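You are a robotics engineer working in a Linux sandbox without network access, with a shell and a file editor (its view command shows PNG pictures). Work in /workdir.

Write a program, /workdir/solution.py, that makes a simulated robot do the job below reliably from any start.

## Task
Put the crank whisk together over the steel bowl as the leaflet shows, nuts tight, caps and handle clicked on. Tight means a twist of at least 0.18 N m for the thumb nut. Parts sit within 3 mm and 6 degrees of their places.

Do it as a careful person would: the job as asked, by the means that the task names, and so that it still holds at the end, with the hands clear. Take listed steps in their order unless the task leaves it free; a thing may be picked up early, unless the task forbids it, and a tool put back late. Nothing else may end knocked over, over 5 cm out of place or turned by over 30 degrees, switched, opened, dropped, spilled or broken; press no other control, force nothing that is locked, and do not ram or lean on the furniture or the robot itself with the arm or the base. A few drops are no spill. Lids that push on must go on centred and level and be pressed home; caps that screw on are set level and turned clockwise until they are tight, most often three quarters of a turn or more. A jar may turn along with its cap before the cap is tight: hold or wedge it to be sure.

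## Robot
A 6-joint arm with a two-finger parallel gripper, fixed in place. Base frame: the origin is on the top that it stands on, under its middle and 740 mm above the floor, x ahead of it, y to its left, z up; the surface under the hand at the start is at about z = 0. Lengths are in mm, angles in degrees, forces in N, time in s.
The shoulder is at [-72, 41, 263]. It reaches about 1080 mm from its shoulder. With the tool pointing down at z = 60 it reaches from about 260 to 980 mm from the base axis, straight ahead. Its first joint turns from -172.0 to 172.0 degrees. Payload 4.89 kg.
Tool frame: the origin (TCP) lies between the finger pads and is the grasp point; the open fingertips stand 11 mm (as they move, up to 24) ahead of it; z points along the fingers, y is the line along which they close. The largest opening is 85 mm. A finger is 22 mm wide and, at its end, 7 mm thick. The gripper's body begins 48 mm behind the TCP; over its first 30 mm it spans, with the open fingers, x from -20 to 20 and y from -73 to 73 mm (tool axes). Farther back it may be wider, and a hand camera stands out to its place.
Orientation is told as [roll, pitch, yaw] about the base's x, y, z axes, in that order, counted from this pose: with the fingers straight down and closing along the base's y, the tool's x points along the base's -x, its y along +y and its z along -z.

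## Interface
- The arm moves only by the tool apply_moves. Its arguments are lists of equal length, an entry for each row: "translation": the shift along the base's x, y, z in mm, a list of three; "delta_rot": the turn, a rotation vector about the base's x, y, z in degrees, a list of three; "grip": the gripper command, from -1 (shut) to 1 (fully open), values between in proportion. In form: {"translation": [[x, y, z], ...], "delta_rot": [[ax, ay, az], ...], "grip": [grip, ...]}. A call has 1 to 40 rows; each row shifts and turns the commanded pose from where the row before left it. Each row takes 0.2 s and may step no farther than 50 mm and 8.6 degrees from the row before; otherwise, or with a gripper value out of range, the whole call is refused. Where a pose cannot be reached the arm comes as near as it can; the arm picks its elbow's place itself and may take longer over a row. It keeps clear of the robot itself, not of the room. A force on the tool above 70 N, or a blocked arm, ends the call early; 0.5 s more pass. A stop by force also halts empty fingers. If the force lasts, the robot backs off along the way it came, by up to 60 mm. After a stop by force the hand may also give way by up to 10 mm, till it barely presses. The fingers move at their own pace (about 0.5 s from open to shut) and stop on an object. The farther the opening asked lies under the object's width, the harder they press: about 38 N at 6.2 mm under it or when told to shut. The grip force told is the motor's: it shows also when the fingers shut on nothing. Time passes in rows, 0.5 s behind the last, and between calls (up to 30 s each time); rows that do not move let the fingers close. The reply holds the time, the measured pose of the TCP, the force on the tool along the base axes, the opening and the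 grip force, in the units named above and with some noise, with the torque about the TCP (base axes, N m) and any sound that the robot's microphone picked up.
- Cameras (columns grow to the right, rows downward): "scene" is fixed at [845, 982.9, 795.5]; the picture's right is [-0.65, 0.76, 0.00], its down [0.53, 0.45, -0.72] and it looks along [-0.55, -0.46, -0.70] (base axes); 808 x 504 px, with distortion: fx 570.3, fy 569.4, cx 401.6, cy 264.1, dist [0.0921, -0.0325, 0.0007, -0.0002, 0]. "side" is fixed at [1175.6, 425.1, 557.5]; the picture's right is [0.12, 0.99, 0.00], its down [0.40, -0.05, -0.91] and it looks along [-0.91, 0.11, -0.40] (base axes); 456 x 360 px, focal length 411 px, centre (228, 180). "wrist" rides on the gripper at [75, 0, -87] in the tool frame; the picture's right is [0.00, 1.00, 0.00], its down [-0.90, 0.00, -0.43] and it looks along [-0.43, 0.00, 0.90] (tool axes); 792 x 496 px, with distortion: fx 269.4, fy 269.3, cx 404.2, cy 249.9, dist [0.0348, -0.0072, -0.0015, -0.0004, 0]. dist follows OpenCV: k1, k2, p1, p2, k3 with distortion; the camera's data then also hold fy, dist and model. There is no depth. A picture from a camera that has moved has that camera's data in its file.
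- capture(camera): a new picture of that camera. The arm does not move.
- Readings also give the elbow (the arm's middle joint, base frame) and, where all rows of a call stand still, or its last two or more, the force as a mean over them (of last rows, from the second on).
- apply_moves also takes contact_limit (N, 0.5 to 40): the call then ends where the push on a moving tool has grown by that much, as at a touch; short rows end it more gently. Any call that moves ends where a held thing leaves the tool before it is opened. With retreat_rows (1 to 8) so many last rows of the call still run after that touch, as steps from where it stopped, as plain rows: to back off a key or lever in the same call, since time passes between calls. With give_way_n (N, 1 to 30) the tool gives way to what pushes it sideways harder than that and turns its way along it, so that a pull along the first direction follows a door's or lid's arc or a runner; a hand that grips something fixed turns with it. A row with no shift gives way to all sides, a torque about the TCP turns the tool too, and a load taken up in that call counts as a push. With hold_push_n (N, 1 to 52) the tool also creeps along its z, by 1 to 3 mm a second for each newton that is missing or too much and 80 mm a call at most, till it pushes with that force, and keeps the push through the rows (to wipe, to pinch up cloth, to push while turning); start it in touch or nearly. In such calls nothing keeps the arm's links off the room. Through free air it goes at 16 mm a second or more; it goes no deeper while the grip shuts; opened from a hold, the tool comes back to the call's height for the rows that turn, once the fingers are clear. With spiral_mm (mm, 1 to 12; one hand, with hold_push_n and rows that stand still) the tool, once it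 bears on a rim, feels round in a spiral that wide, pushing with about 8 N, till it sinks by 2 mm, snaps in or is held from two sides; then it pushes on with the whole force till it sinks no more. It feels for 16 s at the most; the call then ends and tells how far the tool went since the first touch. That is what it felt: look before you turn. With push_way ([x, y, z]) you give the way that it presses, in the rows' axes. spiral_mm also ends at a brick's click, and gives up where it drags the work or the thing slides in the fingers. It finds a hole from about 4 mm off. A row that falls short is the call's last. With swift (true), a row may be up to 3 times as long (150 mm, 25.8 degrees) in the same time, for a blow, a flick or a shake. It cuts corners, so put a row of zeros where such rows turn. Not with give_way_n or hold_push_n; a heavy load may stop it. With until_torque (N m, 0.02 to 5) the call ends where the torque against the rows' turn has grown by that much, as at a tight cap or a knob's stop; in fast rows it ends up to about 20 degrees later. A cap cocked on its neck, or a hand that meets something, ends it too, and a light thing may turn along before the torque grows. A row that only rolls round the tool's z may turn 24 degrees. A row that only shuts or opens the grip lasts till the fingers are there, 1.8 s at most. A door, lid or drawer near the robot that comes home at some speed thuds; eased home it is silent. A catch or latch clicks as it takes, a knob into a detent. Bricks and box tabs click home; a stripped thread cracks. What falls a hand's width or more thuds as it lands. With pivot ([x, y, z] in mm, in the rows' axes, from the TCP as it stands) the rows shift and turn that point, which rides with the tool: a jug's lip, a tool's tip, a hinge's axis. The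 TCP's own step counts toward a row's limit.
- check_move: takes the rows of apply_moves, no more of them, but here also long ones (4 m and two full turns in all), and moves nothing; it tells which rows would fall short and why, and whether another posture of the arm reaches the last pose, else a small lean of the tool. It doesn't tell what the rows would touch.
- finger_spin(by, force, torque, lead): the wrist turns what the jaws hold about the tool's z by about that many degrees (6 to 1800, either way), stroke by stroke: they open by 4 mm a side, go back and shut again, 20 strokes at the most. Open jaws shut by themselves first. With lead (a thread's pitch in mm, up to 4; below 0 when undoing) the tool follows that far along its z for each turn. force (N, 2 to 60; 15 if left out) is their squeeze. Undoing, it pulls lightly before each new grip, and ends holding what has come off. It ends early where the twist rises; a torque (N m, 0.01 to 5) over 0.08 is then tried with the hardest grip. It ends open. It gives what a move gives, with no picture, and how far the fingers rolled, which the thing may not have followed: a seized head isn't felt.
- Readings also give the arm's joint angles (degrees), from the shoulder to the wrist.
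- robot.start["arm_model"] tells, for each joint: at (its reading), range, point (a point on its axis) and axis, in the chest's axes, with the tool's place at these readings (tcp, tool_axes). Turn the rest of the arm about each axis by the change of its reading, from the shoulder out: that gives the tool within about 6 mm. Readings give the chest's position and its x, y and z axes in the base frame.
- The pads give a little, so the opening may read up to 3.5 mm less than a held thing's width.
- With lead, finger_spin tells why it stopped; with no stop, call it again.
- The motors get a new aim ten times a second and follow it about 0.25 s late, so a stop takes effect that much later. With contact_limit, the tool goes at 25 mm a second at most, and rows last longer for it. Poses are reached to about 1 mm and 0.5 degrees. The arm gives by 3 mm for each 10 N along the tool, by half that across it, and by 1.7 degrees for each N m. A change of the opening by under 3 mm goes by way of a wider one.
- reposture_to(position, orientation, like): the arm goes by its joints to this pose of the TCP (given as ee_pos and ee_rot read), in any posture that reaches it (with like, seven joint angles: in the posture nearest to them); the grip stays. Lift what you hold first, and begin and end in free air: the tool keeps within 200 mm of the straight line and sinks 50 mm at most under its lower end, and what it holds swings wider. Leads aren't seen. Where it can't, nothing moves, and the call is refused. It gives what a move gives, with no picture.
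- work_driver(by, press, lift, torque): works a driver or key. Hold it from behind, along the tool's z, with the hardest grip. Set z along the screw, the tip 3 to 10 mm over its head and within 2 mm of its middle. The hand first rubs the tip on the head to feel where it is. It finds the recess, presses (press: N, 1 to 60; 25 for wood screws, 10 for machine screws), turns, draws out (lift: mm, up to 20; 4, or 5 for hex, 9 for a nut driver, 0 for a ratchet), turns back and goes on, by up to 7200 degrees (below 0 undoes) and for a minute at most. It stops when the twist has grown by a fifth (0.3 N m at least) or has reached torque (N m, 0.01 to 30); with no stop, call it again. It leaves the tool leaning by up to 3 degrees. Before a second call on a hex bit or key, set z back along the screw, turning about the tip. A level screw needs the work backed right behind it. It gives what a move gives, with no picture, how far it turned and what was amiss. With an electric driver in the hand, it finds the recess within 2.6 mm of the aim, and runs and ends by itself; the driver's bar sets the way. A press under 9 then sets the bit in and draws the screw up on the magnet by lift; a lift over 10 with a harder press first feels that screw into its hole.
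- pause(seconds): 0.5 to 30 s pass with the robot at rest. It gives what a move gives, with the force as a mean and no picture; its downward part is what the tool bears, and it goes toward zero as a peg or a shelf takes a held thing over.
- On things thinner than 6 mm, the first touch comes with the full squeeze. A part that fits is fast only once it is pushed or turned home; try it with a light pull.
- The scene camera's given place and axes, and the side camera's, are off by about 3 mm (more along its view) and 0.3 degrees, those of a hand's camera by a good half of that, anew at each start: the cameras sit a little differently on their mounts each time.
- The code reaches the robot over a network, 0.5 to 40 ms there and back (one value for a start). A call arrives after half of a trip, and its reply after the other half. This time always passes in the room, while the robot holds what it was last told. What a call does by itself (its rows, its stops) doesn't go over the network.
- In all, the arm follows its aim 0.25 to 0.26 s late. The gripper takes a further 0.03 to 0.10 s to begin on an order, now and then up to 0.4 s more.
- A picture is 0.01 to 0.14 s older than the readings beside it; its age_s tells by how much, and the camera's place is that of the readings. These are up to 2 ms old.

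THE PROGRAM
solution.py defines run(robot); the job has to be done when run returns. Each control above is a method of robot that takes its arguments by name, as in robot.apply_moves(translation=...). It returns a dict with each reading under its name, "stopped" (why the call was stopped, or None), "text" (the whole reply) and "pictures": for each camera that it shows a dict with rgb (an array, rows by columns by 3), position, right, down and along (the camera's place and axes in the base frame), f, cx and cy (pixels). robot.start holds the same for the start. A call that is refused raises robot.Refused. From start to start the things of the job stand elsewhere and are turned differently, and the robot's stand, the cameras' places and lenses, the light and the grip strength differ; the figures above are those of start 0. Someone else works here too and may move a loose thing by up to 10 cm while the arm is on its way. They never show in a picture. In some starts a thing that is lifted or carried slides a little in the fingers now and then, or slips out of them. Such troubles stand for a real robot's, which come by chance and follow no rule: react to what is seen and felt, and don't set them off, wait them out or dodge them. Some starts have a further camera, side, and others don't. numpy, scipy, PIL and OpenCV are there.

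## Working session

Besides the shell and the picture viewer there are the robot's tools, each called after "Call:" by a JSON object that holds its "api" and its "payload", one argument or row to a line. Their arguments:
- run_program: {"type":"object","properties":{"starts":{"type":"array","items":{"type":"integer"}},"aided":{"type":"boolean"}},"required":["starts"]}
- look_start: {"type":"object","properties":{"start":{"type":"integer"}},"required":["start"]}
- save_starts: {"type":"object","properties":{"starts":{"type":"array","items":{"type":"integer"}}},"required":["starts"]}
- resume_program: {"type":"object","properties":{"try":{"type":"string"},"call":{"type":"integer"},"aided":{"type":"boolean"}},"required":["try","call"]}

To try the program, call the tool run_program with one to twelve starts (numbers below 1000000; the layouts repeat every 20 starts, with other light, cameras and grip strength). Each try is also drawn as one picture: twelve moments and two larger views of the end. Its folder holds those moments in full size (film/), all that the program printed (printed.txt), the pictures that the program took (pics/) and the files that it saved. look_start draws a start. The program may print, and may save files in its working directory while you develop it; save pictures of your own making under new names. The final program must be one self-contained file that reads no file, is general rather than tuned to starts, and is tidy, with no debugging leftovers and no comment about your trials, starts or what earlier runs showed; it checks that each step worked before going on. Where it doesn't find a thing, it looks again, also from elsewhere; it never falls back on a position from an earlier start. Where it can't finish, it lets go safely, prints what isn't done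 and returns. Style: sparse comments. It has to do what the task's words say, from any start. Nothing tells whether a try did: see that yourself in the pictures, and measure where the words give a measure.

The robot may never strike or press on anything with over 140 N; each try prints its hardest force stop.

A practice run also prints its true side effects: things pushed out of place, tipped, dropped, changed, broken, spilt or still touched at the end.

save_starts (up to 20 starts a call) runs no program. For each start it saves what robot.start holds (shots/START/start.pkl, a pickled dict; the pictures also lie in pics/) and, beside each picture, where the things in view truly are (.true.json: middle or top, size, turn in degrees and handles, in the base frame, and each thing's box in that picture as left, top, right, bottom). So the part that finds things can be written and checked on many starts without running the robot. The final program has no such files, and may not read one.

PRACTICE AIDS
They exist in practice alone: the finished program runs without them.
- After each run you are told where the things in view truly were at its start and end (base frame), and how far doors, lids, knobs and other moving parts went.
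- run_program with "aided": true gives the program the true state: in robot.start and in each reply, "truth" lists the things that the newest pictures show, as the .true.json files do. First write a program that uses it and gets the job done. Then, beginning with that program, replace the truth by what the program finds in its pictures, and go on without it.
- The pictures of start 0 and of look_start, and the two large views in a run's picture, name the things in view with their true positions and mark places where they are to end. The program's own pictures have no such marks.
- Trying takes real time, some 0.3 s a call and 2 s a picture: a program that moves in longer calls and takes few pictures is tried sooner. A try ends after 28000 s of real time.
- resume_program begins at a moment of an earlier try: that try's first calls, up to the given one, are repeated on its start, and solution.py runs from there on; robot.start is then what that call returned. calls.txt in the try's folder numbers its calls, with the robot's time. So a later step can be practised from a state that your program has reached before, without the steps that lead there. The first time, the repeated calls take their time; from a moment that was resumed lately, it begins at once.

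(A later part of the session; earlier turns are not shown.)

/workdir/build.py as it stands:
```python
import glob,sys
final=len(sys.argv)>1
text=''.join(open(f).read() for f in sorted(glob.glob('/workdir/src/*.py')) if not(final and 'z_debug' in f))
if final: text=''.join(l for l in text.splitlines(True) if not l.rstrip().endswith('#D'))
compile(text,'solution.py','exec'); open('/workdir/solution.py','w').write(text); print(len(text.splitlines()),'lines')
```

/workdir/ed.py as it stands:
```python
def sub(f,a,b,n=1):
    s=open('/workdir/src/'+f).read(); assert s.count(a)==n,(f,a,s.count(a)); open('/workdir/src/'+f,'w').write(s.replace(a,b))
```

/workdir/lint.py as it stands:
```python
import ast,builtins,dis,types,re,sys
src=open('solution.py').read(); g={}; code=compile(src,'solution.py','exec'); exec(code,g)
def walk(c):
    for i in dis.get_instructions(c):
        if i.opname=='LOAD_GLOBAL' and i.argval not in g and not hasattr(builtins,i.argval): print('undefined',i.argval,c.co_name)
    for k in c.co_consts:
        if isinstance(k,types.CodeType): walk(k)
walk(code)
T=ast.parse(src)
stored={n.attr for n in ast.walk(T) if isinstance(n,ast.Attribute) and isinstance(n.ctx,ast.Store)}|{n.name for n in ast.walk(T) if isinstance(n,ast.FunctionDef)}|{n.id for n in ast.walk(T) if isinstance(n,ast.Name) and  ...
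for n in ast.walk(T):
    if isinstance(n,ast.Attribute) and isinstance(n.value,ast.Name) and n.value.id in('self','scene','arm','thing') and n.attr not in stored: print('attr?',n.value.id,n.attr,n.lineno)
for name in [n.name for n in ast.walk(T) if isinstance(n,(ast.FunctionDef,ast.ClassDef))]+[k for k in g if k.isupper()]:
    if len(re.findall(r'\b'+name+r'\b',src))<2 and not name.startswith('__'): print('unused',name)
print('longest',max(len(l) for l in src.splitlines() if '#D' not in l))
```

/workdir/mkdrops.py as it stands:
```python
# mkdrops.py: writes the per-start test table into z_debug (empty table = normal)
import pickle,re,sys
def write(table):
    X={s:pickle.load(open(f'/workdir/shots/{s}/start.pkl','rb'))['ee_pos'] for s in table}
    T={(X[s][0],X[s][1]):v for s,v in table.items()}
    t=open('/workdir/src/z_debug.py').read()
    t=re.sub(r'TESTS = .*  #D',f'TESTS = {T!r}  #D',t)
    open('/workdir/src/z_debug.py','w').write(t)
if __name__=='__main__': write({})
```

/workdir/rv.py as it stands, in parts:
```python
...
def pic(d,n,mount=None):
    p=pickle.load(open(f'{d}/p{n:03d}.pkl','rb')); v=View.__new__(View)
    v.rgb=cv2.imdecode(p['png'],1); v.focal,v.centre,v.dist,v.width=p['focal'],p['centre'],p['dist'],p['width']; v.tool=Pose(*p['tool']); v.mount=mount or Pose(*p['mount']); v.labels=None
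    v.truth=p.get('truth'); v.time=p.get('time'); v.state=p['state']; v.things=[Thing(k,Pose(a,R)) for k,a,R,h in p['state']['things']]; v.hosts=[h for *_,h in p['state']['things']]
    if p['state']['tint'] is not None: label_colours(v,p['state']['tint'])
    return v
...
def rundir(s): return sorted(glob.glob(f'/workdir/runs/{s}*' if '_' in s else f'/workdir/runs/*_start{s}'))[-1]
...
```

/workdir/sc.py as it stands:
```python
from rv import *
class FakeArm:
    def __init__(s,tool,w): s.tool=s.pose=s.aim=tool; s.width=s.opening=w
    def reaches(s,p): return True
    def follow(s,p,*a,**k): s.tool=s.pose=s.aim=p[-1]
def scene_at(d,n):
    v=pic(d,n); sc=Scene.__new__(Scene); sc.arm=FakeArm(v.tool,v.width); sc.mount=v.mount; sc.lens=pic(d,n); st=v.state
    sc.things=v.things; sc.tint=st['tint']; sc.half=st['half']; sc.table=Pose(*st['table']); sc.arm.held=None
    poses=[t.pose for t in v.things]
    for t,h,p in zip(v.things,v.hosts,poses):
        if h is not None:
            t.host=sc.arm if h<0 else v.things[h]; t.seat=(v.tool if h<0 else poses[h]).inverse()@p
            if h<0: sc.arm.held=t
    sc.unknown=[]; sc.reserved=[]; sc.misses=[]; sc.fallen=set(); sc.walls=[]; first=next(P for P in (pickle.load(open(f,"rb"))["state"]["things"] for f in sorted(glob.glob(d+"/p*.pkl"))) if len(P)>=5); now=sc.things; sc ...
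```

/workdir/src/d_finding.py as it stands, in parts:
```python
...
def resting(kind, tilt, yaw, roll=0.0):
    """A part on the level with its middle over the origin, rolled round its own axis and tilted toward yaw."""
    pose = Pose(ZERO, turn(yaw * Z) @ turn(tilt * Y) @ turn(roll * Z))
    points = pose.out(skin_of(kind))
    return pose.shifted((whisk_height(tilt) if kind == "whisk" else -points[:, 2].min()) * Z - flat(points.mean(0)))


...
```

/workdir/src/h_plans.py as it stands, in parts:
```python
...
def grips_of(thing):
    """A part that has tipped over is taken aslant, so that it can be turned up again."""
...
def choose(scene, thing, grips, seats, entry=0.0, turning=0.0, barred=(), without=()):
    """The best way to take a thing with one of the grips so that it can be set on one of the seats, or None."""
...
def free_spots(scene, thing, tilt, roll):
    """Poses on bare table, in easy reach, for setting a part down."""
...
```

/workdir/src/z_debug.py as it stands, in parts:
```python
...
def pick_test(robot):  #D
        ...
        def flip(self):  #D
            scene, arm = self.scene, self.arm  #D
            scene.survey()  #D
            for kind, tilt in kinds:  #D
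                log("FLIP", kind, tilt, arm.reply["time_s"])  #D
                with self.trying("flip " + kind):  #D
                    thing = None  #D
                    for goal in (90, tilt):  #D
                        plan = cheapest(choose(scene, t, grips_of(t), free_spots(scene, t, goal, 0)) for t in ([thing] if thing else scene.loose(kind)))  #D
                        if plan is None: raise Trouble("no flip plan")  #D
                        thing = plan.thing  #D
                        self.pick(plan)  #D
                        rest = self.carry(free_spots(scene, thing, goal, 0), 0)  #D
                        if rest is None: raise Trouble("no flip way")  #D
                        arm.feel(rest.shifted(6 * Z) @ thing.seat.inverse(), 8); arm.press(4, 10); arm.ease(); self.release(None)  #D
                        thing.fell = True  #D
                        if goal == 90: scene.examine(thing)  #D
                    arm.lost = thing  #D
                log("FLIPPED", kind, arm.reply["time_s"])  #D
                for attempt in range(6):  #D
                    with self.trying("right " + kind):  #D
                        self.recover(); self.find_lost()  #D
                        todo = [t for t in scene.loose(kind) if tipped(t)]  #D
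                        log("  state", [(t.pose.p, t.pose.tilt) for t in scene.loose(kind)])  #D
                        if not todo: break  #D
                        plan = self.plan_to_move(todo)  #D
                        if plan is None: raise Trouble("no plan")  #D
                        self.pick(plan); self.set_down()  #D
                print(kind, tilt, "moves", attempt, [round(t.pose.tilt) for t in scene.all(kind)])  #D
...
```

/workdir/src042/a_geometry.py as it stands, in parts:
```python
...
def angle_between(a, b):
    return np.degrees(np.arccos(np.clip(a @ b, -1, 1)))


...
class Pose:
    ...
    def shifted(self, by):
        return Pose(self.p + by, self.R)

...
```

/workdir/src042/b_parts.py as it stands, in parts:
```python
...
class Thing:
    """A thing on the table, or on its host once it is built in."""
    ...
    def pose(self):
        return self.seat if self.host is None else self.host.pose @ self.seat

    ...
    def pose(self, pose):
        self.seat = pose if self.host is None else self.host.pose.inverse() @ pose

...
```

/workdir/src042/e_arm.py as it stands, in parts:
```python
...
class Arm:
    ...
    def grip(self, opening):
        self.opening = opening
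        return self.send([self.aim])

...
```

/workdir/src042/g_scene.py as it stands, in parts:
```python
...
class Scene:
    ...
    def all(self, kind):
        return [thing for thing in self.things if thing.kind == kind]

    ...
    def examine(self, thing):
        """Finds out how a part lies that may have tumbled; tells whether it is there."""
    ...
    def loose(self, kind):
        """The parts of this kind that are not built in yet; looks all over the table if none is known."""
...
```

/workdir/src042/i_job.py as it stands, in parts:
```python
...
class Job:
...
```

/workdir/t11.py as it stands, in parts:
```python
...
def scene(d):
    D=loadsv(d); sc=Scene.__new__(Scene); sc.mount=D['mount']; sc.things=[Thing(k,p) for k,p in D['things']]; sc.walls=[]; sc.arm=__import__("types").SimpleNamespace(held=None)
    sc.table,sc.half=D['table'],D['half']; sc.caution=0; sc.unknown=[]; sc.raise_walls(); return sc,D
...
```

Call:
{"api": "run_program", "payload": {
  "starts": [0,3,5,2,7,17],
  "aided": true
}}

```text
start 0: the program ran to its end; ended at 159 s after 71 calls; force stops 0; side effects: none; picture: runs/043_start0/film.png
truly, at the start (base frame, mm): whisk stand middle [121.0, 401.0, 79.0], turned 154.0 degrees; bowl ring middle [-64.0, 214.0, 6.0], turned 73.0 degrees; footed steel bowl middle [-244.0, 371.0, 52.0], turned 45.0 degrees; gear bridge middle [-39.0, 614.0, 37.0], turned -137.0 degrees; spacer middle [373.0, 611.0, 20.0], turned -81.0 degrees; wire whisk middle [290.0, 931.0, 64.0], turned 105.0 degrees; small gear middle [468.0, 806.0, 9.0], turned -117.0 degrees; spacer middle [229.0, 706.0, 20.0], turned -165.0 degrees; wire whisk middle [279.0, 566.0, 22.0], turned -30.0 degrees; small gear middle [225.0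, 968.0, 9.0], turned 141.0 degrees; crank gear middle [123.0, 908.0, 32.0], turned 35.0 degrees; sugar funnel middle [233.0, 877.0, 116.0], turned 45.0 degrees; thumb nut middle [427.0, 398.0, 8.0], turned 140.0 degrees; spindle cap middle [267.0, 761.0, 7.0], turned -104.0 degrees; thumb nut middle [198.0, 609.0, 8.0], turned 144.0 degrees; spindle cap middle [272.0, 629.0, 7.0], turned 9.0 degrees
truly, at the end (base frame, mm): whisk stand middle [121.0, 401.0, 79.0], turned 154.0 degrees; bowl ring middle [-64.0, 214.0, 6.0], turned 73.0 degrees; footed steel bowl middle [-244.0, 371.0, 52.0], turned 45.0 degrees; gear bridge middle [-39.0, 614.0, 37.0], turned -137.0 degrees; spacer middle [373.0, 611.0, 20.0], turned -81.0 degrees; wire whisk middle [290.0, 931.0, 64.0], turned 105.0 degrees; small gear middle [468.0, 806.0, 9.0], turned -117.0 degrees; spacer middle [229.0, 706.0, 20.0], turned -165.0 degrees; wire whisk middle [279.0, 566.0, 22.0], turned -30.0 degrees; small gear middle [225.0, 968.0, 9.0], turned 141.0 degrees; crank gear middle [123.0, 908.0, 32.0], turned 35.0 degrees; sugar funnel middle [233.0, 877.0, 116.0], turned 45.0 degrees; thumb nut middle [427.0, 398.0, 8.0], turned 140.0 degrees; spindle cap middle [267.0, 761.0, 7.0], turned -104.0 degrees; thumb nut middle [198.0, 609.0, 8.0], turned 144.0 degrees; spindle cap middle [272.0, 629.0, 7.0], turned 9.0 degrees
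handle 165 moves 0 [0]
blue cap 160 moves 0 [0]
cap 160 moves 0 [0, 0]
Setbacks on the way: flip handle: no flip plan; flip blue cap: no flip plan; flip cap: no flip plan.

start 3: the program ran to its end; ended at 136 s after 71 calls; force stops 0; side effects: none; picture: runs/043_start3/film.png
truly, at the start (base frame, mm): whisk stand middle [470.0, -81.0, 79.0], turned -45.0 degrees; bowl ring middle [286.0, 112.0, 6.0], turned -33.0 degrees; footed steel bowl middle [344.0, 379.0, 52.0], turned -55.0 degrees; gear bridge middle [571.0, 82.0, 37.0], turned -46.0 degrees; spacer middle [649.0, -178.0, 20.0], turned -143.0 degrees; wire whisk middle [875.0, -319.0, 22.0], turned -57.0 degrees; small gear middle [710.0, -234.0, 9.0], turned -52.0 degrees; spacer middle [628.0, -324.0, 20.0], turned -20.0 degrees; wire whisk middle [786.0, -429.0, 22.0], turned 149.0 degrees; small gear middle [620.0, -230.0, 9.0], turned -170.0 degrees; crank gear middle [407.0, -435.0, 32.0], turned 178.0 degrees; sugar funnel middle [831.0, -244.0, 116.0], turned -51.0 degrees; thumb nut middle [337.0, -224.0, 8.0], turned 2.0 degrees; spindle cap middle [570.0, -38.0, 7.0], turned 130.0 degrees; thumb nut middle [664.0, -410.0, 8.0], turned -14.0 degrees; spindle cap middle [492.0, -258.0, 7.0], turned 13.0 degrees
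truly, at the end (base frame, mm): whisk stand middle [470.0, -81.0, 79.0], turned -45.0 degrees; bowl ring middle [286.0, 112.0, 6.0], turned -33.0 degrees; footed steel bowl middle [344.0, 379.0, 52.0], turned -55.0 degrees; gear bridge middle [571.0, 82.0, 37.0], turned -46.0 degrees; spacer middle [649.0, -178.0, 20.0], turned -143.0 degrees; wire whisk middle [875.0, -319.0, 22.0], turned -57.0 degrees; small gear middle [710.0, -234.0, 9.0], turned -52.0 degrees; spacer middle [628.0, -324.0, 20.0], turned -20.0 degrees; wire whisk middle [786.0, -429.0, 22.0], turned 149.0 degrees; small gear middle [620.0, -230.0, 9.0], turned -170.0 degrees; crank gear middle [407.0, -435.0, 32.0], turned 178.0 degrees; sugar funnel middle [831.0, -244.0, 116.0], turned -51.0 degrees; thumb nut middle [337.0, -224.0, 8.0], turned 2.0 degrees; spindle cap middle [570.0, -38.0, 7.0], turned 130.0 degrees; thumb nut middle [664.0, -410.0, 8.0], turned -14.0 degrees; spindle cap middle [492.0, -258.0, 7.0], turned 13.0 degrees
handle 180 moves 0 [0]
cap 175 moves 0 [0, 0]
blue cap 175 moves 0 [0]
Setbacks on the way: flip handle: no flip plan; flip cap: no flip plan; flip blue cap: no flip plan.

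start 5: the program ran to its end; ended at 133 s after 71 calls; force stops 0; side effects: none; picture: runs/043_start5/film.png
truly, at the start (base frame, mm): whisk stand middle [415.0, -191.0, 79.0], turned 75.0 degrees; bowl ring middle [208.0, -35.0, 6.0], turned -51.0 degrees; footed steel bowl middle [361.0, 319.0, 52.0], turned 106.0 degrees; gear bridge middle [597.0, -19.0, 37.0], turned -44.0 degrees; spacer middle [925.0, -413.0, 20.0], turned 157.0 degrees; wire whisk middle [562.0, -386.0, 22.0], turned -54.0 degrees; small gear middle [708.0, -456.0, 9.0], turned 169.0 degrees; spacer middle [584.0, -337.0, 20.0], turned -71.0 degrees; wire whisk middle [778.0, -452.0, 22.0], turned 176.0 degrees; small gear middle [658.0, -505.0, 9.0], turned 66.0 degrees; crank gear middle [678.0, -318.0, 32.0], turned -46.0 degrees; sugar funnel middle [858.0, -309.0, 116.0], turned -59.0 degrees; thumb nut middle [607.0, -247.0, 8.0], turned -167.0 degrees; spindle cap middle [561.0, -411.0, 7.0], turned -50.0 degrees; thumb nut middle [884.0, -460.0, 8.0], turned -112.0 degrees; spindle cap middle [816.0, -538.0, 7.0], turned -154.0 degrees
truly, at the end (base frame, mm): whisk stand middle [415.0, -191.0, 79.0], turned 75.0 degrees; bowl ring middle [208.0, -35.0, 6.0], turned -51.0 degrees; footed steel bowl middle [361.0, 319.0, 52.0], turned 106.0 degrees; gear bridge middle [597.0, -19.0, 37.0], turned -44.0 degrees; spacer middle [925.0, -413.0, 20.0], turned 157.0 degrees; wire whisk middle [562.0, -386.0, 22.0], turned -54.0 degrees; small gear middle [708.0, -456.0, 9.0], turned 169.0 degrees; spacer middle [584.0, -337.0, 20.0], turned -71.0 degrees; wire whisk middle [778.0, -452.0, 22.0], turned 176.0 degrees; small gear middle [658.0, -505.0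, 9.0], turned 66.0 degrees; crank gear middle [678.0, -318.0, 32.0], turned -46.0 degrees; sugar funnel middle [858.0, -309.0, 116.0], turned -59.0 degrees; thumb nut middle [607.0, -247.0, 8.0], turned -167.0 degrees; spindle cap middle [561.0, -411.0, 7.0], turned -50.0 degrees; thumb nut middle [884.0, -460.0, 8.0], turned -112.0 degrees; spindle cap middle [816.0, -538.0, 7.0], turned -154.0 degrees
handle 155 moves 0 [0]
blue cap 150 moves 0 [0]
cap 150 moves 0 [0, 0]
Setbacks on the way: flip handle: no flip plan; flip blue cap: no flip plan; flip cap: no flip plan.

start 2: the program ran to its end; ended at 1047 s after 514 calls; force stops 0; side effects: none; picture: runs/043_start2/film.png
truly, at the start (base frame, mm): whisk stand middle [383.0, -97.0, 79.0], turned 58.0 degrees; bowl ring middle [213.0, 101.0, 6.0], turned -71.0 degrees; footed steel bowl middle [381.0, 300.0, 52.0], turned 44.0 degrees; gear bridge middle [592.0, 49.0, 37.0], turned -43.0 degrees; spacer middle [648.0, -159.0, 20.0], turned -173.0 degrees; wire whisk middle [597.0, -169.0, 22.0], turned 148.0 degrees; small gear middle [944.0, -116.0, 9.0], turned 112.0 degrees; spacer middle [667.0, -432.0, 20.0], turned -135.0 degrees; wire whisk middle [850.0, -284.0, 26.0], turned 9.0 degrees; small gear middle [750.0, -463.0, 9.0], turned 92.0 degrees; crank gear middle [656.0, -264.0, 32.0], turned -14.0 degrees; sugar funnel middle [865.0, -236.0, 116.0], turned -40.0 degrees; thumb nut middle [675.0, -516.0, 8.0], turned -35.0 degrees; spindle cap middle [701.0, -399.0, 7.0], turned 125.0 degrees; thumb nut middle [921.0, -403.0, 8.0], turned -130.0 degrees; spindle cap middle [415.0, -418.0, 7.0], turned -74.0 degrees
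truly, at the end (base frame, mm): whisk stand middle [382.0, -96.0, 79.0], turned 58.0 degrees; bowl ring middle [383.0, -95.0, 24.0], turned -129.0 degrees; footed steel bowl middle [382.0, -96.0, 70.0], turned -65.0 degrees; gear bridge middle [405.0, -111.0, 169.0], turned -122.0 degrees; spacer middle [450.0, 12.0, 113.0], turned -130.0 degrees; wire whisk middle [405.0, -61.0, 111.0], turned -112.0 degrees; small gear middle [944.0, -116.0, 9.0], turned 112.0 degrees; spacer middle [314.0, -204.0, 113.0], turned 97.0 degrees; wire whisk middle [360.0, -132.0, 111.0], turned 72.0 degrees; small gear middle [750.0, -463.0, 9.0], turned 92.0 degrees; crank gear middle [656.0, -264.0, 32.0], turned -14.0 degrees; sugar funnel middle [865.0, -236.0, 116.0], turned -40.0 degrees; thumb nut middle [314.0, -204.0, 153.0], turned -78.0 degrees; spindle cap middle [701.0, -399.0, 7.0], turned 125.0 degrees; thumb nut middle [450.0, 12.0, 153.0], turned -155.0 degrees; spindle cap middle [415.0, -418.0, 7.0], turned -74.0 degrees
Stopped, as the test ends here. Not built in: gear, gear, cap, cap, funnel, crank, handle, blue cap.
Setbacks on the way: ring: the ring slipped out of the fingers; whisk: it is not where it was; whisk: it is not where it was.

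start 7: the program ran to its end; ended at 1003 s after 467 calls; force stops 0; side effects: none; picture: runs/043_start7/film.png
truly, at the start (base frame, mm): whisk stand middle [475.0, -142.0, 79.0], turned -45.0 degrees; bowl ring middle [221.0, -21.0, 6.0], turned -70.0 degrees; footed steel bowl middle [334.0, 196.0, 52.0], turned -44.0 degrees; gear bridge middle [579.0, -11.0, 37.0], turned -51.0 degrees; spacer middle [830.0, -159.0, 20.0], turned 58.0 degrees; wire whisk middle [982.0, -312.0, 22.0], turned 41.0 degrees; small gear middle [556.0, -602.0, 9.0], turned -154.0 degrees; spacer middle [782.0, -504.0, 20.0], turned 29.0 degrees; wire whisk middle [906.0, -243.0, 25.0], turned 160.0 degrees; small gear middle [554.0, -397.0, 9.0], turned 113.0 degrees; crank gear middle [705.0, -274.0, 32.0], turned -45.0 degrees; sugar funnel middle [859.0, -302.0, 116.0], turned -46.0 degrees; thumb nut middle [698.0, -435.0, 8.0], turned -171.0 degrees; spindle cap middle [672.0, -626.0, 7.0], turned 71.0 degrees; thumb nut middle [472.0, -306.0, 8.0], turned 31.0 degrees; spindle cap middle [799.0, -364.0, 7.0], turned 179.0 degrees
truly, at the end (base frame, mm): whisk stand middle [475.0, -142.0, 79.0], turned -45.0 degrees; bowl ring middle [474.0, -143.0, 24.0], turned -110.0 degrees; footed steel bowl middle [475.0, -144.0, 70.0], turned -88.0 degrees; gear bridge middle [495.0, -123.0, 169.0], turned -45.0 degrees; spacer middle [385.0, -52.0, 113.0], turned 160.0 degrees; wire whisk middle [506.0, -172.0, 111.0], turned 157.0 degrees; small gear middle [556.0, -602.0, 9.0], turned -154.0 degrees; spacer middle [566.0, -233.0, 113.0], turned 33.0 degrees; wire whisk middle [446.0, -112.0, 111.0], turned 158.0 degrees; small gear middle [554.0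, -397.0, 9.0], turned 113.0 degrees; crank gear middle [705.0, -274.0, 32.0], turned -45.0 degrees; sugar funnel middle [859.0, -302.0, 116.0], turned -46.0 degrees; thumb nut middle [565.0, -233.0, 153.0], turned 170.0 degrees; spindle cap middle [672.0, -626.0, 7.0], turned 71.0 degrees; thumb nut middle [384.0, -52.0, 153.0], turned -79.0 degrees; spindle cap middle [799.0, -364.0, 7.0], turned 179.0 degrees
Stopped, as the test ends here. Not built in: gear, gear, cap, cap, funnel, crank, handle, blue cap.
Setbacks on the way: bowl: it is not where it was.

start 17: the program ran to its end; ended at 1244 s after 636 calls; force stops 0; side effects: none; picture: runs/043_start17/film.png
truly, at the start (base frame, mm): whisk stand middle [427.0, 236.0, 79.0], turned 1.0 degrees; bowl ring middle [158.0, 190.0, 6.0], turned -16.0 degrees; footed steel bowl middle [89.0, 396.0, 52.0], turned -8.0 degrees; gear bridge middle [433.0, 424.0, 37.0], turned 0.0 degrees; spacer middle [629.0, -9.0, 20.0], turned -95.0 degrees; wire whisk middle [809.0, 342.0, 26.0], turned 133.0 degrees; small gear middle [827.0, -57.0, 9.0], turned -98.0 degrees; spacer middle [930.0, 368.0, 20.0], turned 125.0 degrees; wire whisk middle [683.0, -62.0, 23.0], turned 123.0 degrees; small gear middle [663.0, 148.0, 9.0], turned 103.0 degrees; crank gear middle [828.0, 152.0, 32.0], turned -134.0 degrees; sugar funnel middle [822.0, 412.0, 116.0], turned 1.0 degrees; thumb nut middle [743.0, 215.0, 8.0], turned 156.0 degrees; spindle cap middle [698.0, -2.0, 7.0], turned 103.0 degrees; thumb nut middle [678.0, 294.0, 8.0], turned 106.0 degrees; spindle cap middle [842.0, 321.0, 7.0], turned -180.0 degrees
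truly, at the end (base frame, mm): whisk stand middle [426.0, 234.0, 79.0], turned 1.0 degrees; bowl ring middle [426.0, 235.0, 24.0], turned -75.0 degrees; footed steel bowl middle [426.0, 234.0, 70.0], turned -51.0 degrees; gear bridge middle [425.0, 262.0, 170.0], turned 2.0 degrees; spacer middle [298.0, 231.0, 113.0], turned -37.0 degrees; wire whisk middle [468.0, 235.0, 111.0], turned -136.0 degrees; small gear middle [827.0, -57.0, 9.0], turned -98.0 degrees; spacer middle [554.0, 237.0, 113.0], turned -135.0 degrees; wire whisk middle [384.0, 233.0, 111.0], turned 157.0 degrees; small gear middle [663.0, 148.0, 9.0], turned 103.0 degrees; crank gear middle [828.0, 152.0, 32.0], turned -134.0 degrees; sugar funnel middle [817.0, 373.0, 116.0], turned -10.0 degrees; thumb nut middle [298.0, 231.0, 153.0], turned 126.0 degrees; spindle cap middle [698.0, -2.0, 7.0], turned 103.0 degrees; thumb nut middle [554.0, 237.0, 153.0], turned 32.0 degrees; spindle cap middle [842.0, 318.0, 7.0], turned -178.0 degrees
Stopped, as the test ends here. Not built in: gear, gear, cap, cap, funnel, crank, handle, blue cap.
Setbacks on the way: bowl: it does not go in; nut: the nut slipped out of the fingers; whisk: the hand met something; whisk: it is not where it was; whisk: it has shifted in the fingers.
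```

```bash
cd /workdir; for s in 2 7 17; do echo "#### $s"; awk '/== whisk/{f=1} f' runs/043_start$s/log.txt | grep -v "pic \|candidate\|   at \|share" | head -60 | cut -c1-150; done
```

```text
#### 2
== whisk 0 850.70 64.65
  measure bridge [-1.2 1.1 0.0] [0.0 0.0 -0.1] 0.88 3
  plan whisk 85.00 45.00 9 27 5.78 ([0.0 0.0 70.0])
  confirm [616.1 -141.7 24.6] [0.0 0.0 0.0] 0.23
  gone ((crank 0.66))
  polish 0 [600.0 -131.5 24.6] 85.00 0.54
TROUBLE it is not where it was 
== whisk 1 881.90 71.77
  plan whisk 85.00 45.00 9 27 4.28 ([0.0 0.0 70.0])
  confirm [599.9 -132.0 24.6] [-0.1 -0.5 0.0] 0.79
  width 9.00 9
   held [-1.6 -0.0 1.3] 0.74
  in hand -1.06 0.65
== whisk 0 934.30 73.57
  plan whisk 79.52 90.00 33 51 22.85 ([-69.3 -40.0 4.0] [-69.3 -40.0 70.0])
  confirm [857.4 -253.1 32.1] [-0.1 -1.0 0.0] 0.63
  width 35.40 33
   held [-1.3 -0.0 0.2] 0.30
  in hand -5.17 0.33
  confirm [571.5 -146.8 24.6] [0.0 0.0 0.0] 0.19
  gone ()
  polish 0 [582.9 -150.4 24.6] 85.00 0.51
TROUBLE it is not where it was 
== whisk 1 993.50 81.93
  plan whisk 85.00 45.00 9 27 3.73 ([0.0 0.0 70.0])
  confirm [583.3 -150.6 24.6] [0.4 -0.2 0.0] 0.52
  width 9.10 9
   held [-1.4 0.0 1.2] 0.67
  in hand -0.85 0.65
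== gear 0 1045.00 82.94
STOPPED Traceback (most recent call last):
  File "solution.py", line 2398, in run
    job.assemble()
    ~~~~~~~~~~~~^^
  File "solution.py", line 1913, in assemble
    self.install("gear", whisk, Pose(4 * Z))
    ~~~~~~~~~~~~^^^^^^^^^^^^^^^^^^^^^^^^^^^^
  File "solution.py", line 1928, in install
    if self.done >= UNTIL: raise Missing("the test ends here")  #D
                           ^^^^^^^^^^^^^^^^^^^^^^^^^^^^^^^^^^^
<run_path>.Missing: the test ends here

END 1045.00 82.94 251 MB
#### 7
== whisk 0 827.10 61.02
  measure bridge [0.5 0.2 0.0] [0.0 0.0 -0.1] 0.85 3
  plan whisk 79.65 105.00 7 25 16.42 ([12.5 21.7 4.0] [12.5 21.7 70.0])
  confirm [896.8 -276.0 31.0] [-0.5 -0.5 0.0] 0.60
  width 8.70 7
   held [6.0 0.0 -2.8] 0.39
   way 4.35
  in hand -2.09 0.39
  confirm [457.3 -536.9 24.6] [-0.9 4.7 0.0] 0.66
  plan whisk 85.00 45.00 9 27 4.11 ([0.0 0.0 70.0])
  confirm [457.5 -536.5 24.6] [0.3 0.4 0.0] 0.59
  width 9.40 9
   held [-0.2 0.0 -0.2] 0.58
  in hand -0.00 0.50
== whisk 0 916.10 65.26
  plan whisk 85.00 105.00 50 68 18.09 ([0.0 0.0 70.0])
  confirm [1003.6 -338.4 24.6] [0.3 -0.1 0.0] 0.52
  width 48.60 50
   held [-0.8 0.0 0.3] 0.37
  in hand 0.56 0.46
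  confirm [458.0 -542.5 24.6] [-0.2 -0.1 0.0] 0.63
  plan whisk 85.00 45.00 9 27 4.08 ([0.0 0.0 70.0])
  confirm [458.3 -542.8 24.6] [0.4 -0.2 0.0] 0.64
  width 7.90 9
   held [-0.2 -0.0 -0.1] 0.55
  in hand -0.04 0.47
== gear 0 1000.80 67.71
STOPPED Traceback (most recent call last):
  File "solution.py", line 2398, in run
    job.assemble()
    ~~~~~~~~~~~~^^
  File "solution.py", line 1913, in assemble
    self.install("gear", whisk, Pose(4 * Z))
    ~~~~~~~~~~~~^^^^^^^^^^^^^^^^^^^^^^^^^^^^
  File "solution.py", line 1928, in install
    if self.done >= UNTIL: raise Missing("the test ends here")  #D
                           ^^^^^^^^^^^^^^^^^^^^^^^^^^^^^^^^^^^
<run_path>.Missing: the test ends here

END 1000.80 67.71 245 MB
#### 17
== whisk 0 943.00 50.37
  measure bridge [-1.3 -2.3 0.0] [0.0 0.0 0.9] 0.90 3
  plan whisk 81.43 90.00 16 34 29.33 ([-12.1 -7.0 12.0] [-12.1 -7.0 70.0])
  confirm [833.0 365.7 30.9] [0.2 0.4 0.0] 0.53
TROUBLE the hand met something 
== whisk 1 960.30 51.33
  measure rack [-1.6 0.1 0.0] [0.0 0.0 0.5] 0.54 3
  polish 0 [833.1 365.0 31.4] 81.44 0.50
  plan whisk 81.44 90.00 16 34 27.70 ([0.0 0.0 70.0])
   way 4.80
  confirm [833.0 365.8 31.4] [-0.1 0.7 0.0] 0.48
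  width 15.00 16
   held [-0.2 0.0 -0.2] 0.22
   way -5.50
  in hand 0.54 0.24
  confirm [14.0 518.5 24.6] [-0.2 0.5 0.0] 0.34
  gone ()
  polish 0 [13.8 518.3 24.6] 85.00 0.39
  polish 0 [13.8 518.3 24.6] 85.00 0.39
  polish 0 [13.7 518.2 24.6] 85.00 0.37
TROUBLE it is not where it was 
== whisk 2 1055.10 74.21
  plan whisk 85.00 45.00 9 27 3.42 ([0.0 0.0 70.0])
  confirm [656.0 -81.8 24.6] [0.1 -0.0 0.0] 0.78
  width 9.10 9
   held [-2.9 -0.0 2.4] 0.70
  in hand 1.10 0.56
== whisk 0 1113.50 75.44
  plan whisk 85.00 45.00 9 27 3.40 ([0.0 0.0 70.0])
  confirm [12.7 519.6 24.6] [-0.9 1.4 0.0] 0.43
  width 9.20 9
   held [0.1 -0.0 -0.1] 0.50
  in hand -22.05 0.25
   ! call 333 stopped in row 5: it sank and bears again, or is held from two sides
   felt [7.0 0.4 5.1] [-0.3 0.9 0.7]
  in hand -22.98 0.05
TROUBLE it has shifted in the fingers 
== whisk 1 1176.80 76.32
  in hand 5.11 0.11
  confirm [-72.6 519.8 24.6] [3.2 -0.2 0.0] 0.47
  plan whisk 85.00 45.00 9 27 3.44 ([0.0 0.0 70.0])
  confirm [-73.7 519.6 24.6] [-1.1 -0.2 0.0] 0.53
  width 7.90 9
   held [-1.0 -0.0 0.8] 0.68
  in hand -1.31 0.66
== gear 0 1242.10 77.74
STOPPED Traceback (most recent call last):
  File "solution.py", line 2398, in run
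    job.assemble()
    ~~~~~~~~~~~~^^
  File "solution.py", line 1913, in assemble
    self.install("gear", whisk, Pose(4 * Z))
    ~~~~~~~~~~~~^^^^^^^^^^^^^^^^^^^^^^^^^^^^
  File "solution.py", line 1928, in install
    if self.done >= UNTIL: raise Missing("the test ends here")  #D
                           ^^^^^^^^^^^^^^^^^^^^^^^^^^^^^^^^^^^
<run_path>.Missing: the test ends here

END 1242.10 77.74 247 MB
```

```bash
cd /workdir; cat > t_h2.py <<'E'
from sc import *
d=rundir('042_start158')
for ns in ((136,137,138),(151,152,153),(166,167,168)):
    sc,v=scene_at(d,ns[-1]); views=[pic(d,n) for n in ns]
    th=sc.all('handle')[0]
    sc.look_at=lambda *a,**k: list(views)
    print(sc.examine(th), th.pose.p.round(1), th.pose.tilt)
    job=Job.__new__(Job); job.scene=sc; job.barred=[]
    for tilt in (90,85,70):
        p=choose(sc,th,grips_of(th),free_spots(sc,th,tilt,th.pose.roll))
        print(tilt,p and (p.cost,angle_between((th.pose@p.spin@p.grip.tool).axis,-Z),p.grip.width))
for kind in ('handle','cap','blue cap','nut','gear','spacer'):
  for t0 in (0,180):
    th=Thing(kind,resting(kind,t0,0).shifted(np.array([650,100,0.]))); th.fell=True; sc.things.append(th)
    p=choose(sc,th,grips_of(th),free_spots(sc,th,90,0)); print(kind,t0,p and p.cost); sc.things.remove(th)
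E
python3 t_h2.py
```

```text
True [ 609.6 -117.6   37.7] 159.38440323484392
90 (np.float64(14.90996112173605), np.float64(15.000000000000043), 23)
85 (np.float64(15.020049733393542), np.float64(15.000000000000043), 23)
70 (np.float64(16.50664919573374), np.float64(30.00000000000003), 23)
True [ 610.1 -117.5   37.6] 160.7106567548927
90 (np.float64(14.923605566210194), np.float64(15.000000000000142), 23)
85 (np.float64(15.11942850575538), np.float64(15.000000000000142), 23)
70 (np.float64(16.591955972237447), np.float64(30.000000000000068), 23)
True [ 610.2 -117.4   36.6] 160.0
90 (np.float64(14.913866670545655), np.float64(15.00000000000007), 23)
85 (np.float64(15.057486716572225), np.float64(15.00000000000007), 23)
70 (np.float64(16.538278450342677), np.float64(30.000000000000018), 23)
handle 0 4.470332560483821
handle 180 16.58248787886407
cap 0 4.616680591797052
cap 180 16.73466978775463
blue cap 0 4.5350844338896845
blue cap 180 16.655426017268823
nut 0 4.424421888133944
nut 180 16.56830711797958
gear 0 4.481217831268217
gear 180 16.547190946096176
spacer 0 4.468097391209501
spacer 180 16.598429278469336
```

```bash
cd /workdir; cat > e2.py <<'E'
from ed import sub
sub('z_debug.py','''                    thing = None  #D
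''','''                    thing = None  #D
                    for t in scene.loose(kind): t.fell = True  #D
''')
import mkdrops
F=lambda *k:([("flip",list(k),0)],99)
mkdrops.write({0:F(("handle",165),("blue cap",165),("cap",165)),3:F(("handle",178),("cap",175),("blue cap",175)),5:F(("handle",160),("blue cap",155),("cap",155)),
 9:F(("handle",170),("nut",180),("gear",180))})
E
python3 e2.py; python3 build.py; python3 -c "import solution"
```

```text
2515 lines
```

Call:
{"api": "run_program", "payload": {
  "starts": [0,3,5,9],
  "aided": true
}}

```text
start 0: the program ran to its end; ended at 639 s after 439 calls; force stops 0; side effects: none; picture: runs/044_start0/film.png
truly, at the start (base frame, mm): whisk stand middle [121.0, 401.0, 79.0], turned 154.0 degrees; bowl ring middle [-64.0, 214.0, 6.0], turned 73.0 degrees; footed steel bowl middle [-244.0, 371.0, 52.0], turned 45.0 degrees; gear bridge middle [-39.0, 614.0, 37.0], turned -137.0 degrees; spacer middle [373.0, 611.0, 20.0], turned -81.0 degrees; wire whisk middle [290.0, 931.0, 64.0], turned 105.0 degrees; small gear middle [468.0, 806.0, 9.0], turned -117.0 degrees; spacer middle [229.0, 706.0, 20.0], turned -165.0 degrees; wire whisk middle [279.0, 566.0, 22.0], turned -30.0 degrees; small gear middle [225.0, 968.0, 9.0], turned 141.0 degrees; crank gear middle [123.0, 908.0, 32.0], turned 35.0 degrees; sugar funnel middle [233.0, 877.0, 116.0], turned 45.0 degrees; thumb nut middle [427.0, 398.0, 8.0], turned 140.0 degrees; spindle cap middle [267.0, 761.0, 7.0], turned -104.0 degrees; thumb nut middle [198.0, 609.0, 8.0], turned 144.0 degrees; spindle cap middle [272.0, 629.0, 7.0], turned 9.0 degrees
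truly, at the end (base frame, mm): whisk stand middle [121.0, 401.0, 79.0], turned 154.0 degrees; bowl ring middle [-64.0, 214.0, 6.0], turned 73.0 degrees; footed steel bowl middle [-244.0, 371.0, 52.0], turned 45.0 degrees; gear bridge middle [-39.0, 614.0, 37.0], turned -137.0 degrees; spacer middle [373.0, 611.0, 20.0], turned -81.0 degrees; wire whisk middle [290.0, 931.0, 64.0], turned 105.0 degrees; small gear middle [468.0, 806.0, 9.0], turned -117.0 degrees; spacer middle [229.0, 706.0, 20.0], turned -165.0 degrees; wire whisk middle [279.0, 566.0, 22.0], turned -30.0 degrees; small gear middle [225.0, 968.0, 9.0], turned 141.0 degrees; crank gear middle [123.0, 908.0, 32.0], turned 35.0 degrees; sugar funnel middle [233.0, 877.0, 116.0], turned 45.0 degrees; thumb nut middle [427.0, 398.0, 8.0], turned 140.0 degrees; spindle cap middle [407.0, 517.0, 7.0], turned -169.0 degrees; thumb nut middle [198.0, 609.0, 8.0], turned 144.0 degrees; spindle cap middle [272.0, 629.0, 7.0], turned 9.0 degrees
handle 165 moves 2 [0]
blue cap 165 moves 1 [0]
cap 165 moves 2 [0, 0]

start 3: the program ran to its end; ended at 529 s after 369 calls; force stops 0; side effects: none; picture: runs/044_start3/film.png
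truly, at the start (base frame, mm): whisk stand middle [470.0, -81.0, 79.0], turned -45.0 degrees; bowl ring middle [286.0, 112.0, 6.0], turned -33.0 degrees; footed steel bowl middle [344.0, 379.0, 52.0], turned -55.0 degrees; gear bridge middle [571.0, 82.0, 37.0], turned -46.0 degrees; spacer middle [649.0, -178.0, 20.0], turned -143.0 degrees; wire whisk middle [875.0, -319.0, 22.0], turned -57.0 degrees; small gear middle [710.0, -234.0, 9.0], turned -52.0 degrees; spacer middle [628.0, -324.0, 20.0], turned -20.0 degrees; wire whisk middle [786.0, -429.0, 22.0], turned 149.0 degrees; small gear middle [620.0, -230.0, 9.0], turned -170.0 degrees; crank gear middle [407.0, -435.0, 32.0], turned 178.0 degrees; sugar funnel middle [831.0, -244.0, 116.0], turned -51.0 degrees; thumb nut middle [337.0, -224.0, 8.0], turned 2.0 degrees; spindle cap middle [570.0, -38.0, 7.0], turned 130.0 degrees; thumb nut middle [664.0, -410.0, 8.0], turned -14.0 degrees; spindle cap middle [492.0, -258.0, 7.0], turned 13.0 degrees
truly, at the end (base frame, mm): whisk stand middle [470.0, -81.0, 79.0], turned -45.0 degrees; bowl ring middle [286.0, 112.0, 6.0], turned -33.0 degrees; footed steel bowl middle [344.0, 379.0, 52.0], turned -55.0 degrees; gear bridge middle [571.0, 82.0, 37.0], turned -46.0 degrees; spacer middle [649.0, -178.0, 20.0], turned -143.0 degrees; wire whisk middle [875.0, -319.0, 22.0], turned -57.0 degrees; small gear middle [710.0, -234.0, 9.0], turned -52.0 degrees; spacer middle [628.0, -324.0, 20.0], turned -20.0 degrees; wire whisk middle [786.0, -429.0, 22.0], turned 149.0 degrees; small gear middle [620.0, -230.0, 9.0], turned -170.0 degrees; crank gear middle [407.0, -435.0, 32.0], turned 178.0 degrees; sugar funnel middle [831.0, -244.0, 116.0],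 turned -51.0 degrees; thumb nut middle [337.0, -224.0, 8.0], turned 2.0 degrees; spindle cap middle [570.0, -38.0, 7.0], turned 130.0 degrees; thumb nut middle [664.0, -410.0, 8.0], turned -14.0 degrees; spindle cap middle [543.0, -404.0, 7.0], turned -74.0 degrees
handle 178 moves 2 [0]
cap 175 moves 2 [0, 0]
blue cap 175 moves 2 [0]
Setbacks on the way: right handle: it is not where it was; flip cap: no flip plan; right cap: it is not where it was; flip blue cap: no flip plan; right blue cap: it is not where it was.

start 5: the program ran to its end; ended at 611 s after 422 calls; force stops 0; side effects: none; picture: runs/044_start5/film.png
truly, at the start (base frame, mm): whisk stand middle [415.0, -191.0, 79.0], turned 75.0 degrees; bowl ring middle [208.0, -35.0, 6.0], turned -51.0 degrees; footed steel bowl middle [361.0, 319.0, 52.0], turned 106.0 degrees; gear bridge middle [597.0, -19.0, 37.0], turned -44.0 degrees; spacer middle [925.0, -413.0, 20.0], turned 157.0 degrees; wire whisk middle [562.0, -386.0, 22.0], turned -54.0 degrees; small gear middle [708.0, -456.0, 9.0], turned 169.0 degrees; spacer middle [584.0, -337.0, 20.0], turned -71.0 degrees; wire whisk middle [778.0, -452.0, 22.0], turned 176.0 degrees; small gear middle [658.0, -505.0, 9.0], turned 66.0 degrees; crank gear middle [678.0, -318.0, 32.0], turned -46.0 degrees; sugar funnel middle [858.0, -309.0, 116.0], turned -59.0 degrees; thumb nut middle [607.0, -247.0, 8.0], turned -167.0 degrees; spindle cap middle [561.0, -411.0, 7.0], turned -50.0 degrees; thumb nut middle [884.0, -460.0, 8.0], turned -112.0 degrees; spindle cap middle [816.0, -538.0, 7.0], turned -154.0 degrees
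truly, at the end (base frame, mm): whisk stand middle [415.0, -191.0, 79.0], turned 75.0 degrees; bowl ring middle [208.0, -35.0, 6.0], turned -51.0 degrees; footed steel bowl middle [361.0, 319.0, 52.0], turned 106.0 degrees; gear bridge middle [597.0, -19.0, 37.0], turned -44.0 degrees; spacer middle [925.0, -413.0, 20.0], turned 157.0 degrees; wire whisk middle [562.0, -386.0, 22.0], turned -54.0 degrees; small gear middle [708.0, -456.0, 9.0], turned 169.0 degrees; spacer middle [584.0, -337.0, 20.0], turned -71.0 degrees; wire whisk middle [778.0, -452.0, 22.0], turned 176.0 degrees; small gear middle [658.0, -505.0, 9.0], turned 66.0 degrees; crank gear middle [678.0, -318.0, 32.0], turned -46.0 degrees; sugar funnel middle [858.0, -309.0, 116.0], turned -59.0 degrees; thumb nut middle [607.0, -247.0, 8.0], turned -167.0 degrees; spindle cap middle [561.0, -411.0, 7.0], turned -50.0 degrees; thumb nut middle [884.0, -460.0, 8.0], turned -112.0 degrees; spindle cap middle [456.0, -546.0, 7.0], turned -48.0 degrees
handle 160 moves 1 [0]
blue cap 155 moves 3 [0]
cap 155 moves 2 [0, 0]
Setbacks on the way: flip handle: no flip plan; right blue cap: the blue cap slipped out of the fingers; flip cap: the grasp missed.

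start 9: the program ran to its end; ended at 409 s after 258 calls; force stops 0; side effects: none; picture: runs/044_start9/film.png
truly, at the start (base frame, mm): whisk stand middle [348.0, 44.0, 79.0], turned 89.0 degrees; bowl ring middle [190.0, 93.0, 6.0], turned 15.0 degrees; footed steel bowl middle [111.0, 316.0, 52.0], turned -173.0 degrees; gear bridge middle [427.0, 278.0, 37.0], turned -2.0 degrees; spacer middle [935.0, -20.0, 20.0], turned 0.0 degrees; wire whisk middle [835.0, 393.0, 23.0], turned -84.0 degrees; small gear middle [682.0, 191.0, 9.0], turned 53.0 degrees; spacer middle [598.0, 164.0, 20.0], turned 132.0 degrees; wire whisk middle [741.0, 89.0, 22.0], turned 4.0 degrees; small gear middle [785.0, 443.0, 9.0], turned 76.0 degrees; crank gear middle [499.0, 114.0, 32.0], turned -145.0 degrees; sugar funnel middle [832.0, 302.0, 116.0], turned 2.0 degrees; thumb nut middle [900.0, 111.0, 8.0], turned 166.0 degrees; spindle cap middle [709.0, 74.0, 7.0], turned -171.0 degrees; thumb nut middle [805.0, -102.0, 8.0], turned -151.0 degrees; spindle cap middle [651.0, -19.0, 7.0], turned -98.0 degrees
truly, at the end (base frame, mm): whisk stand middle [348.0, 44.0, 79.0], turned 89.0 degrees; bowl ring middle [190.0, 93.0, 6.0], turned 15.0 degrees; footed steel bowl middle [111.0, 316.0, 52.0], turned -173.0 degrees; gear bridge middle [427.0, 278.0, 37.0], turned -2.0 degrees; spacer middle [935.0, -20.0, 20.0], turned 0.0 degrees; wire whisk middle [835.0, 393.0, 23.0], turned -84.0 degrees; small gear middle [508.0, -124.0, 9.0], turned 158.0 degrees; spacer middle [598.0, 164.0, 20.0], turned 132.0 degrees; wire whisk middle [741.0, 89.0, 22.0], turned 4.0 degrees; small gear middle [785.0, 443.0, 9.0], turned 76.0 degrees; crank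 gear middle [499.0, 114.0, 32.0], turned -145.0 degrees; sugar funnel middle [832.0, 302.0, 116.0], turned 2.0 degrees; thumb nut middle [900.0, 111.0, 8.0], turned 166.0 degrees; spindle cap middle [709.0, 74.0, 7.0], turned -171.0 degrees; thumb nut middle [710.0, -125.0, 8.0], turned -18.0 degrees; spindle cap middle [651.0, -19.0, 7.0], turned -98.0 degrees
handle 170 moves 1 [0]
nut 180 moves 1 [0, 0]
gear 180 moves 1 [0, 0]
Setbacks on the way: flip handle: no flip plan; flip nut: the nut slipped out of the fingers; flip gear: the hand met something.
```

```bash
cd /workdir; for s in 0 3 5; do echo "#### $s"; awk '/FLIP/{f=1} f' runs/044_start$s/log.txt | grep  "FLIP\|examine\|askew\|TROUBLE\|ends\|plan" | cut -c1-110; done; python3 mkdrops.py; python3 build.py final; python3 lint.py; cp solution.py final_045.py; cp -r src src045
```

```text
#### 0
FLIP handle 165 111.80
  plan handle 0.00 30.00 22.50 40.50 4.23 ([0.0 0.0 40.0])
  examine handle [394.0 528.0 10.7] 85.00 0.51
   ends -35.07 0.54 1.00 5
   askew 84.94 [0.0 -0.0 0.1] 0.54
  plan handle 85.00 100.00 23 41 14.93 ([0.0 0.0 40.0])
FLIPPED handle 195.40
  examine handle [351.0 467.7 36.6] 160.00 0.39
   askew 160.88 [0.3 0.3 1.2] 0.55
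  plan handle 160.88 145.88 23 41 15.39 ([0.0 0.0 40.0])
  examine handle [485.7 578.4 10.7] 85.00 0.52
   ends -41.90 0.59 1.00 5
   askew 84.48 [-0.0 -0.0 -0.0] 0.58
  plan handle 85.00 70.00 23 41 15.26 ([0.0 0.0 40.0])
  examine handle [-371.8 174.8 0.0] 0.00 0.38
   askew 2.04 [-0.8 0.4 1.0] 0.44
FLIP blue cap 165 322.90
  plan blue cap 0.00 30.00 21 39 4.28 ([0.0 0.0 40.0])
  examine blue cap [410.9 522.3 10.2] 90.00 0.20
   askew 88.07 [-0.2 -0.1 0.1] 0.21
  plan blue cap 90.00 105.00 21 39 15.14 ([0.0 0.0 40.0])
FLIPPED blue cap 401.30
  examine blue cap [368.9 478.4 10.2] 90.00 0.73
   ends -152.47 0.76 1.00 5
  plan blue cap 90.00 45.00 21 39 24.81 ([0.0 0.0 40.0])
  examine blue cap [505.2 565.0 0.0] 0.00 0.89
FLIP cap 165 477.00
  plan cap 0.00 30.00 16 34 4.71 ([0.0 0.0 40.0])
  examine cap [510.0 460.2 14.4] 180.00 0.71
  plan cap 180.00 180.00 16 34 12.95 ([0.0 0.0 40.0])
FLIPPED cap 542.30
  examine cap [411.6 519.6 14.4] 180.00 0.90
  plan cap 180.00 150.00 16 34 16.77 ([0.0 0.0 40.0])
  examine cap [501.1 472.7 7.7] 90.00 0.80
   ends -43.15 0.76 0.50 5
  plan cap 90.00 60.00 16 34 16.50 ([0.0 0.0 40.0])
  examine cap [406.8 516.7 0.0] 0.00 0.94
#### 3
FLIP handle 178 99.20
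  plan handle 0.00 30.00 22.50 40.50 4.53 ([0.0 0.0 40.0])
  examine handle [582.4 -511.3 10.7] 85.00 0.55
   ends -135.41 0.60 1.00 5
  plan handle 85.00 115.00 23 41 16.71 ([0.0 0.0 40.0])
FLIPPED handle 186.30
  examine handle [522.6 -522.4 38.0] 180.00 0.70
  plan handle 180.00 150.00 23 41 16.36 ([0.0 0.0 40.0])
  examine handle [577.1 -412.0 10.7] 85.00 0.66
   ends -118.27 0.67 1.00 5
TROUBLE it is not where it was 
  plan handle 85.00 70.00 23 41 15.27 ([0.0 0.0 40.0])
  examine handle [397.5 -307.4 0.0] 0.00 0.61
FLIP cap 175 283.80
  plan cap 0.00 30.00 16 34 4.73 ([0.0 0.0 40.0])
  examine cap [574.5 -520.2 7.7] 90.00 0.10
   askew 91.73 [-0.2 -0.3 0.8] 0.11
TROUBLE no flip plan 
FLIPPED cap 331.60
  plan cap 89.90 59.90 16 34 16.42 ([0.0 0.0 40.0])
  examine cap [543.2 -553.7 7.7] 90.00 0.81
   ends 44.59 0.85 0.10 5
TROUBLE it is not where it was 
  plan cap 90.00 60.00 16 34 16.42 ([0.0 0.0 40.0])
  examine cap [543.2 -403.8 0.0] 0.00 0.99
FLIP blue cap 175 409.20
  plan blue cap 0.00 30.00 21 39 5.30 ([0.0 0.0 40.0])
  examine blue cap [479.8 -514.0 10.2] 90.00 0.11
   askew 87.84 [-0.9 0.6 -0.0] 0.11
TROUBLE no flip plan 
FLIPPED blue cap 451.80
  plan blue cap 90.10 60.10 21 39 16.45 ([0.0 0.0 40.0])
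  examine blue cap [448.3 -558.2 10.2] 90.00 0.82
   ends 60.48 0.87 1.00 5
TROUBLE it is not where it was 
  plan blue cap 90.00 60.00 21 39 16.37 ([0.0 0.0 40.0])
  examine blue cap [522.4 -521.1 0.0] 0.00 0.93
#### 5
FLIP handle 160 107.60
  plan handle 0.00 30.00 22.50 40.50 4.13 ([0.0 0.0 40.0])
  examine handle [375.5 -409.9 10.7] 85.00 0.55
   ends -85.40 0.56 1.00 4
   askew 86.17 [0.1 -0.1 0.6] 0.57
TROUBLE no flip plan 
FLIPPED handle 162.50
  plan handle 85.00 70.00 23 41 15.93 ([0.0 0.0 40.0])
  examine handle [382.1 -475.5 0.0] 0.00 0.69
FLIP blue cap 155 204.10
  plan blue cap 0.00 30.00 21 39 4.50 ([0.0 0.0 40.0])
  examine blue cap [316.9 -396.8 10.2] 90.00 0.75
   ends -147.73 0.75 1.00 5
  plan blue cap 90.00 90.00 21 39 16.02 ([0.0 0.0 40.0])
FLIPPED blue cap 295.20
  examine blue cap [570.9 -480.0 17.0] 180.00 0.97
  plan blue cap 180.00 150.00 21 39 16.85 ([0.0 0.0 40.0])
  examine blue cap [509.2 -543.9 10.2] 90.00 0.70
   ends -141.97 0.80 1.00 5
  plan blue cap 90.00 60.00 21 39 16.47 ([0.0 0.0 40.0])
TROUBLE the blue cap slipped out of the fingers 
  examine blue cap [538.9 -569.4 10.2] 90.00 0.82
   ends 145.66 0.84 1.00 5
  plan blue cap 90.00 60.00 21 39 16.26 ([0.0 0.0 40.0])
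  examine blue cap [314.2 -395.5 0.0] 0.00 0.92
FLIP cap 155 447.90
  plan cap 0.00 30.00 16 34 6.59 ([0.0 0.0 40.0])
  examine cap [583.2 -476.2 7.7] 90.00 0.18
   askew 90.99 [0.5 -1.1 -0.5] 0.18
  plan cap 90.10 105.10 16 34 15.43 ([0.0 0.0 40.0])
TROUBLE the grasp missed 
FLIPPED cap 505.80
  examine cap [561.4 -489.1 14.4] 180.00 0.98
  plan cap 180.00 150.00 16 34 16.89 ([0.0 0.0 40.0])
  examine cap [509.2 -544.3 7.7] 90.00 0.76
   ends -141.59 0.84 1.00 5
  plan cap 90.00 60.00 16 34 16.49 ([0.0 0.0 40.0])
  examine cap [456.4 -545.9 0.0] 0.00 0.97
2366 lines
longest 146
```

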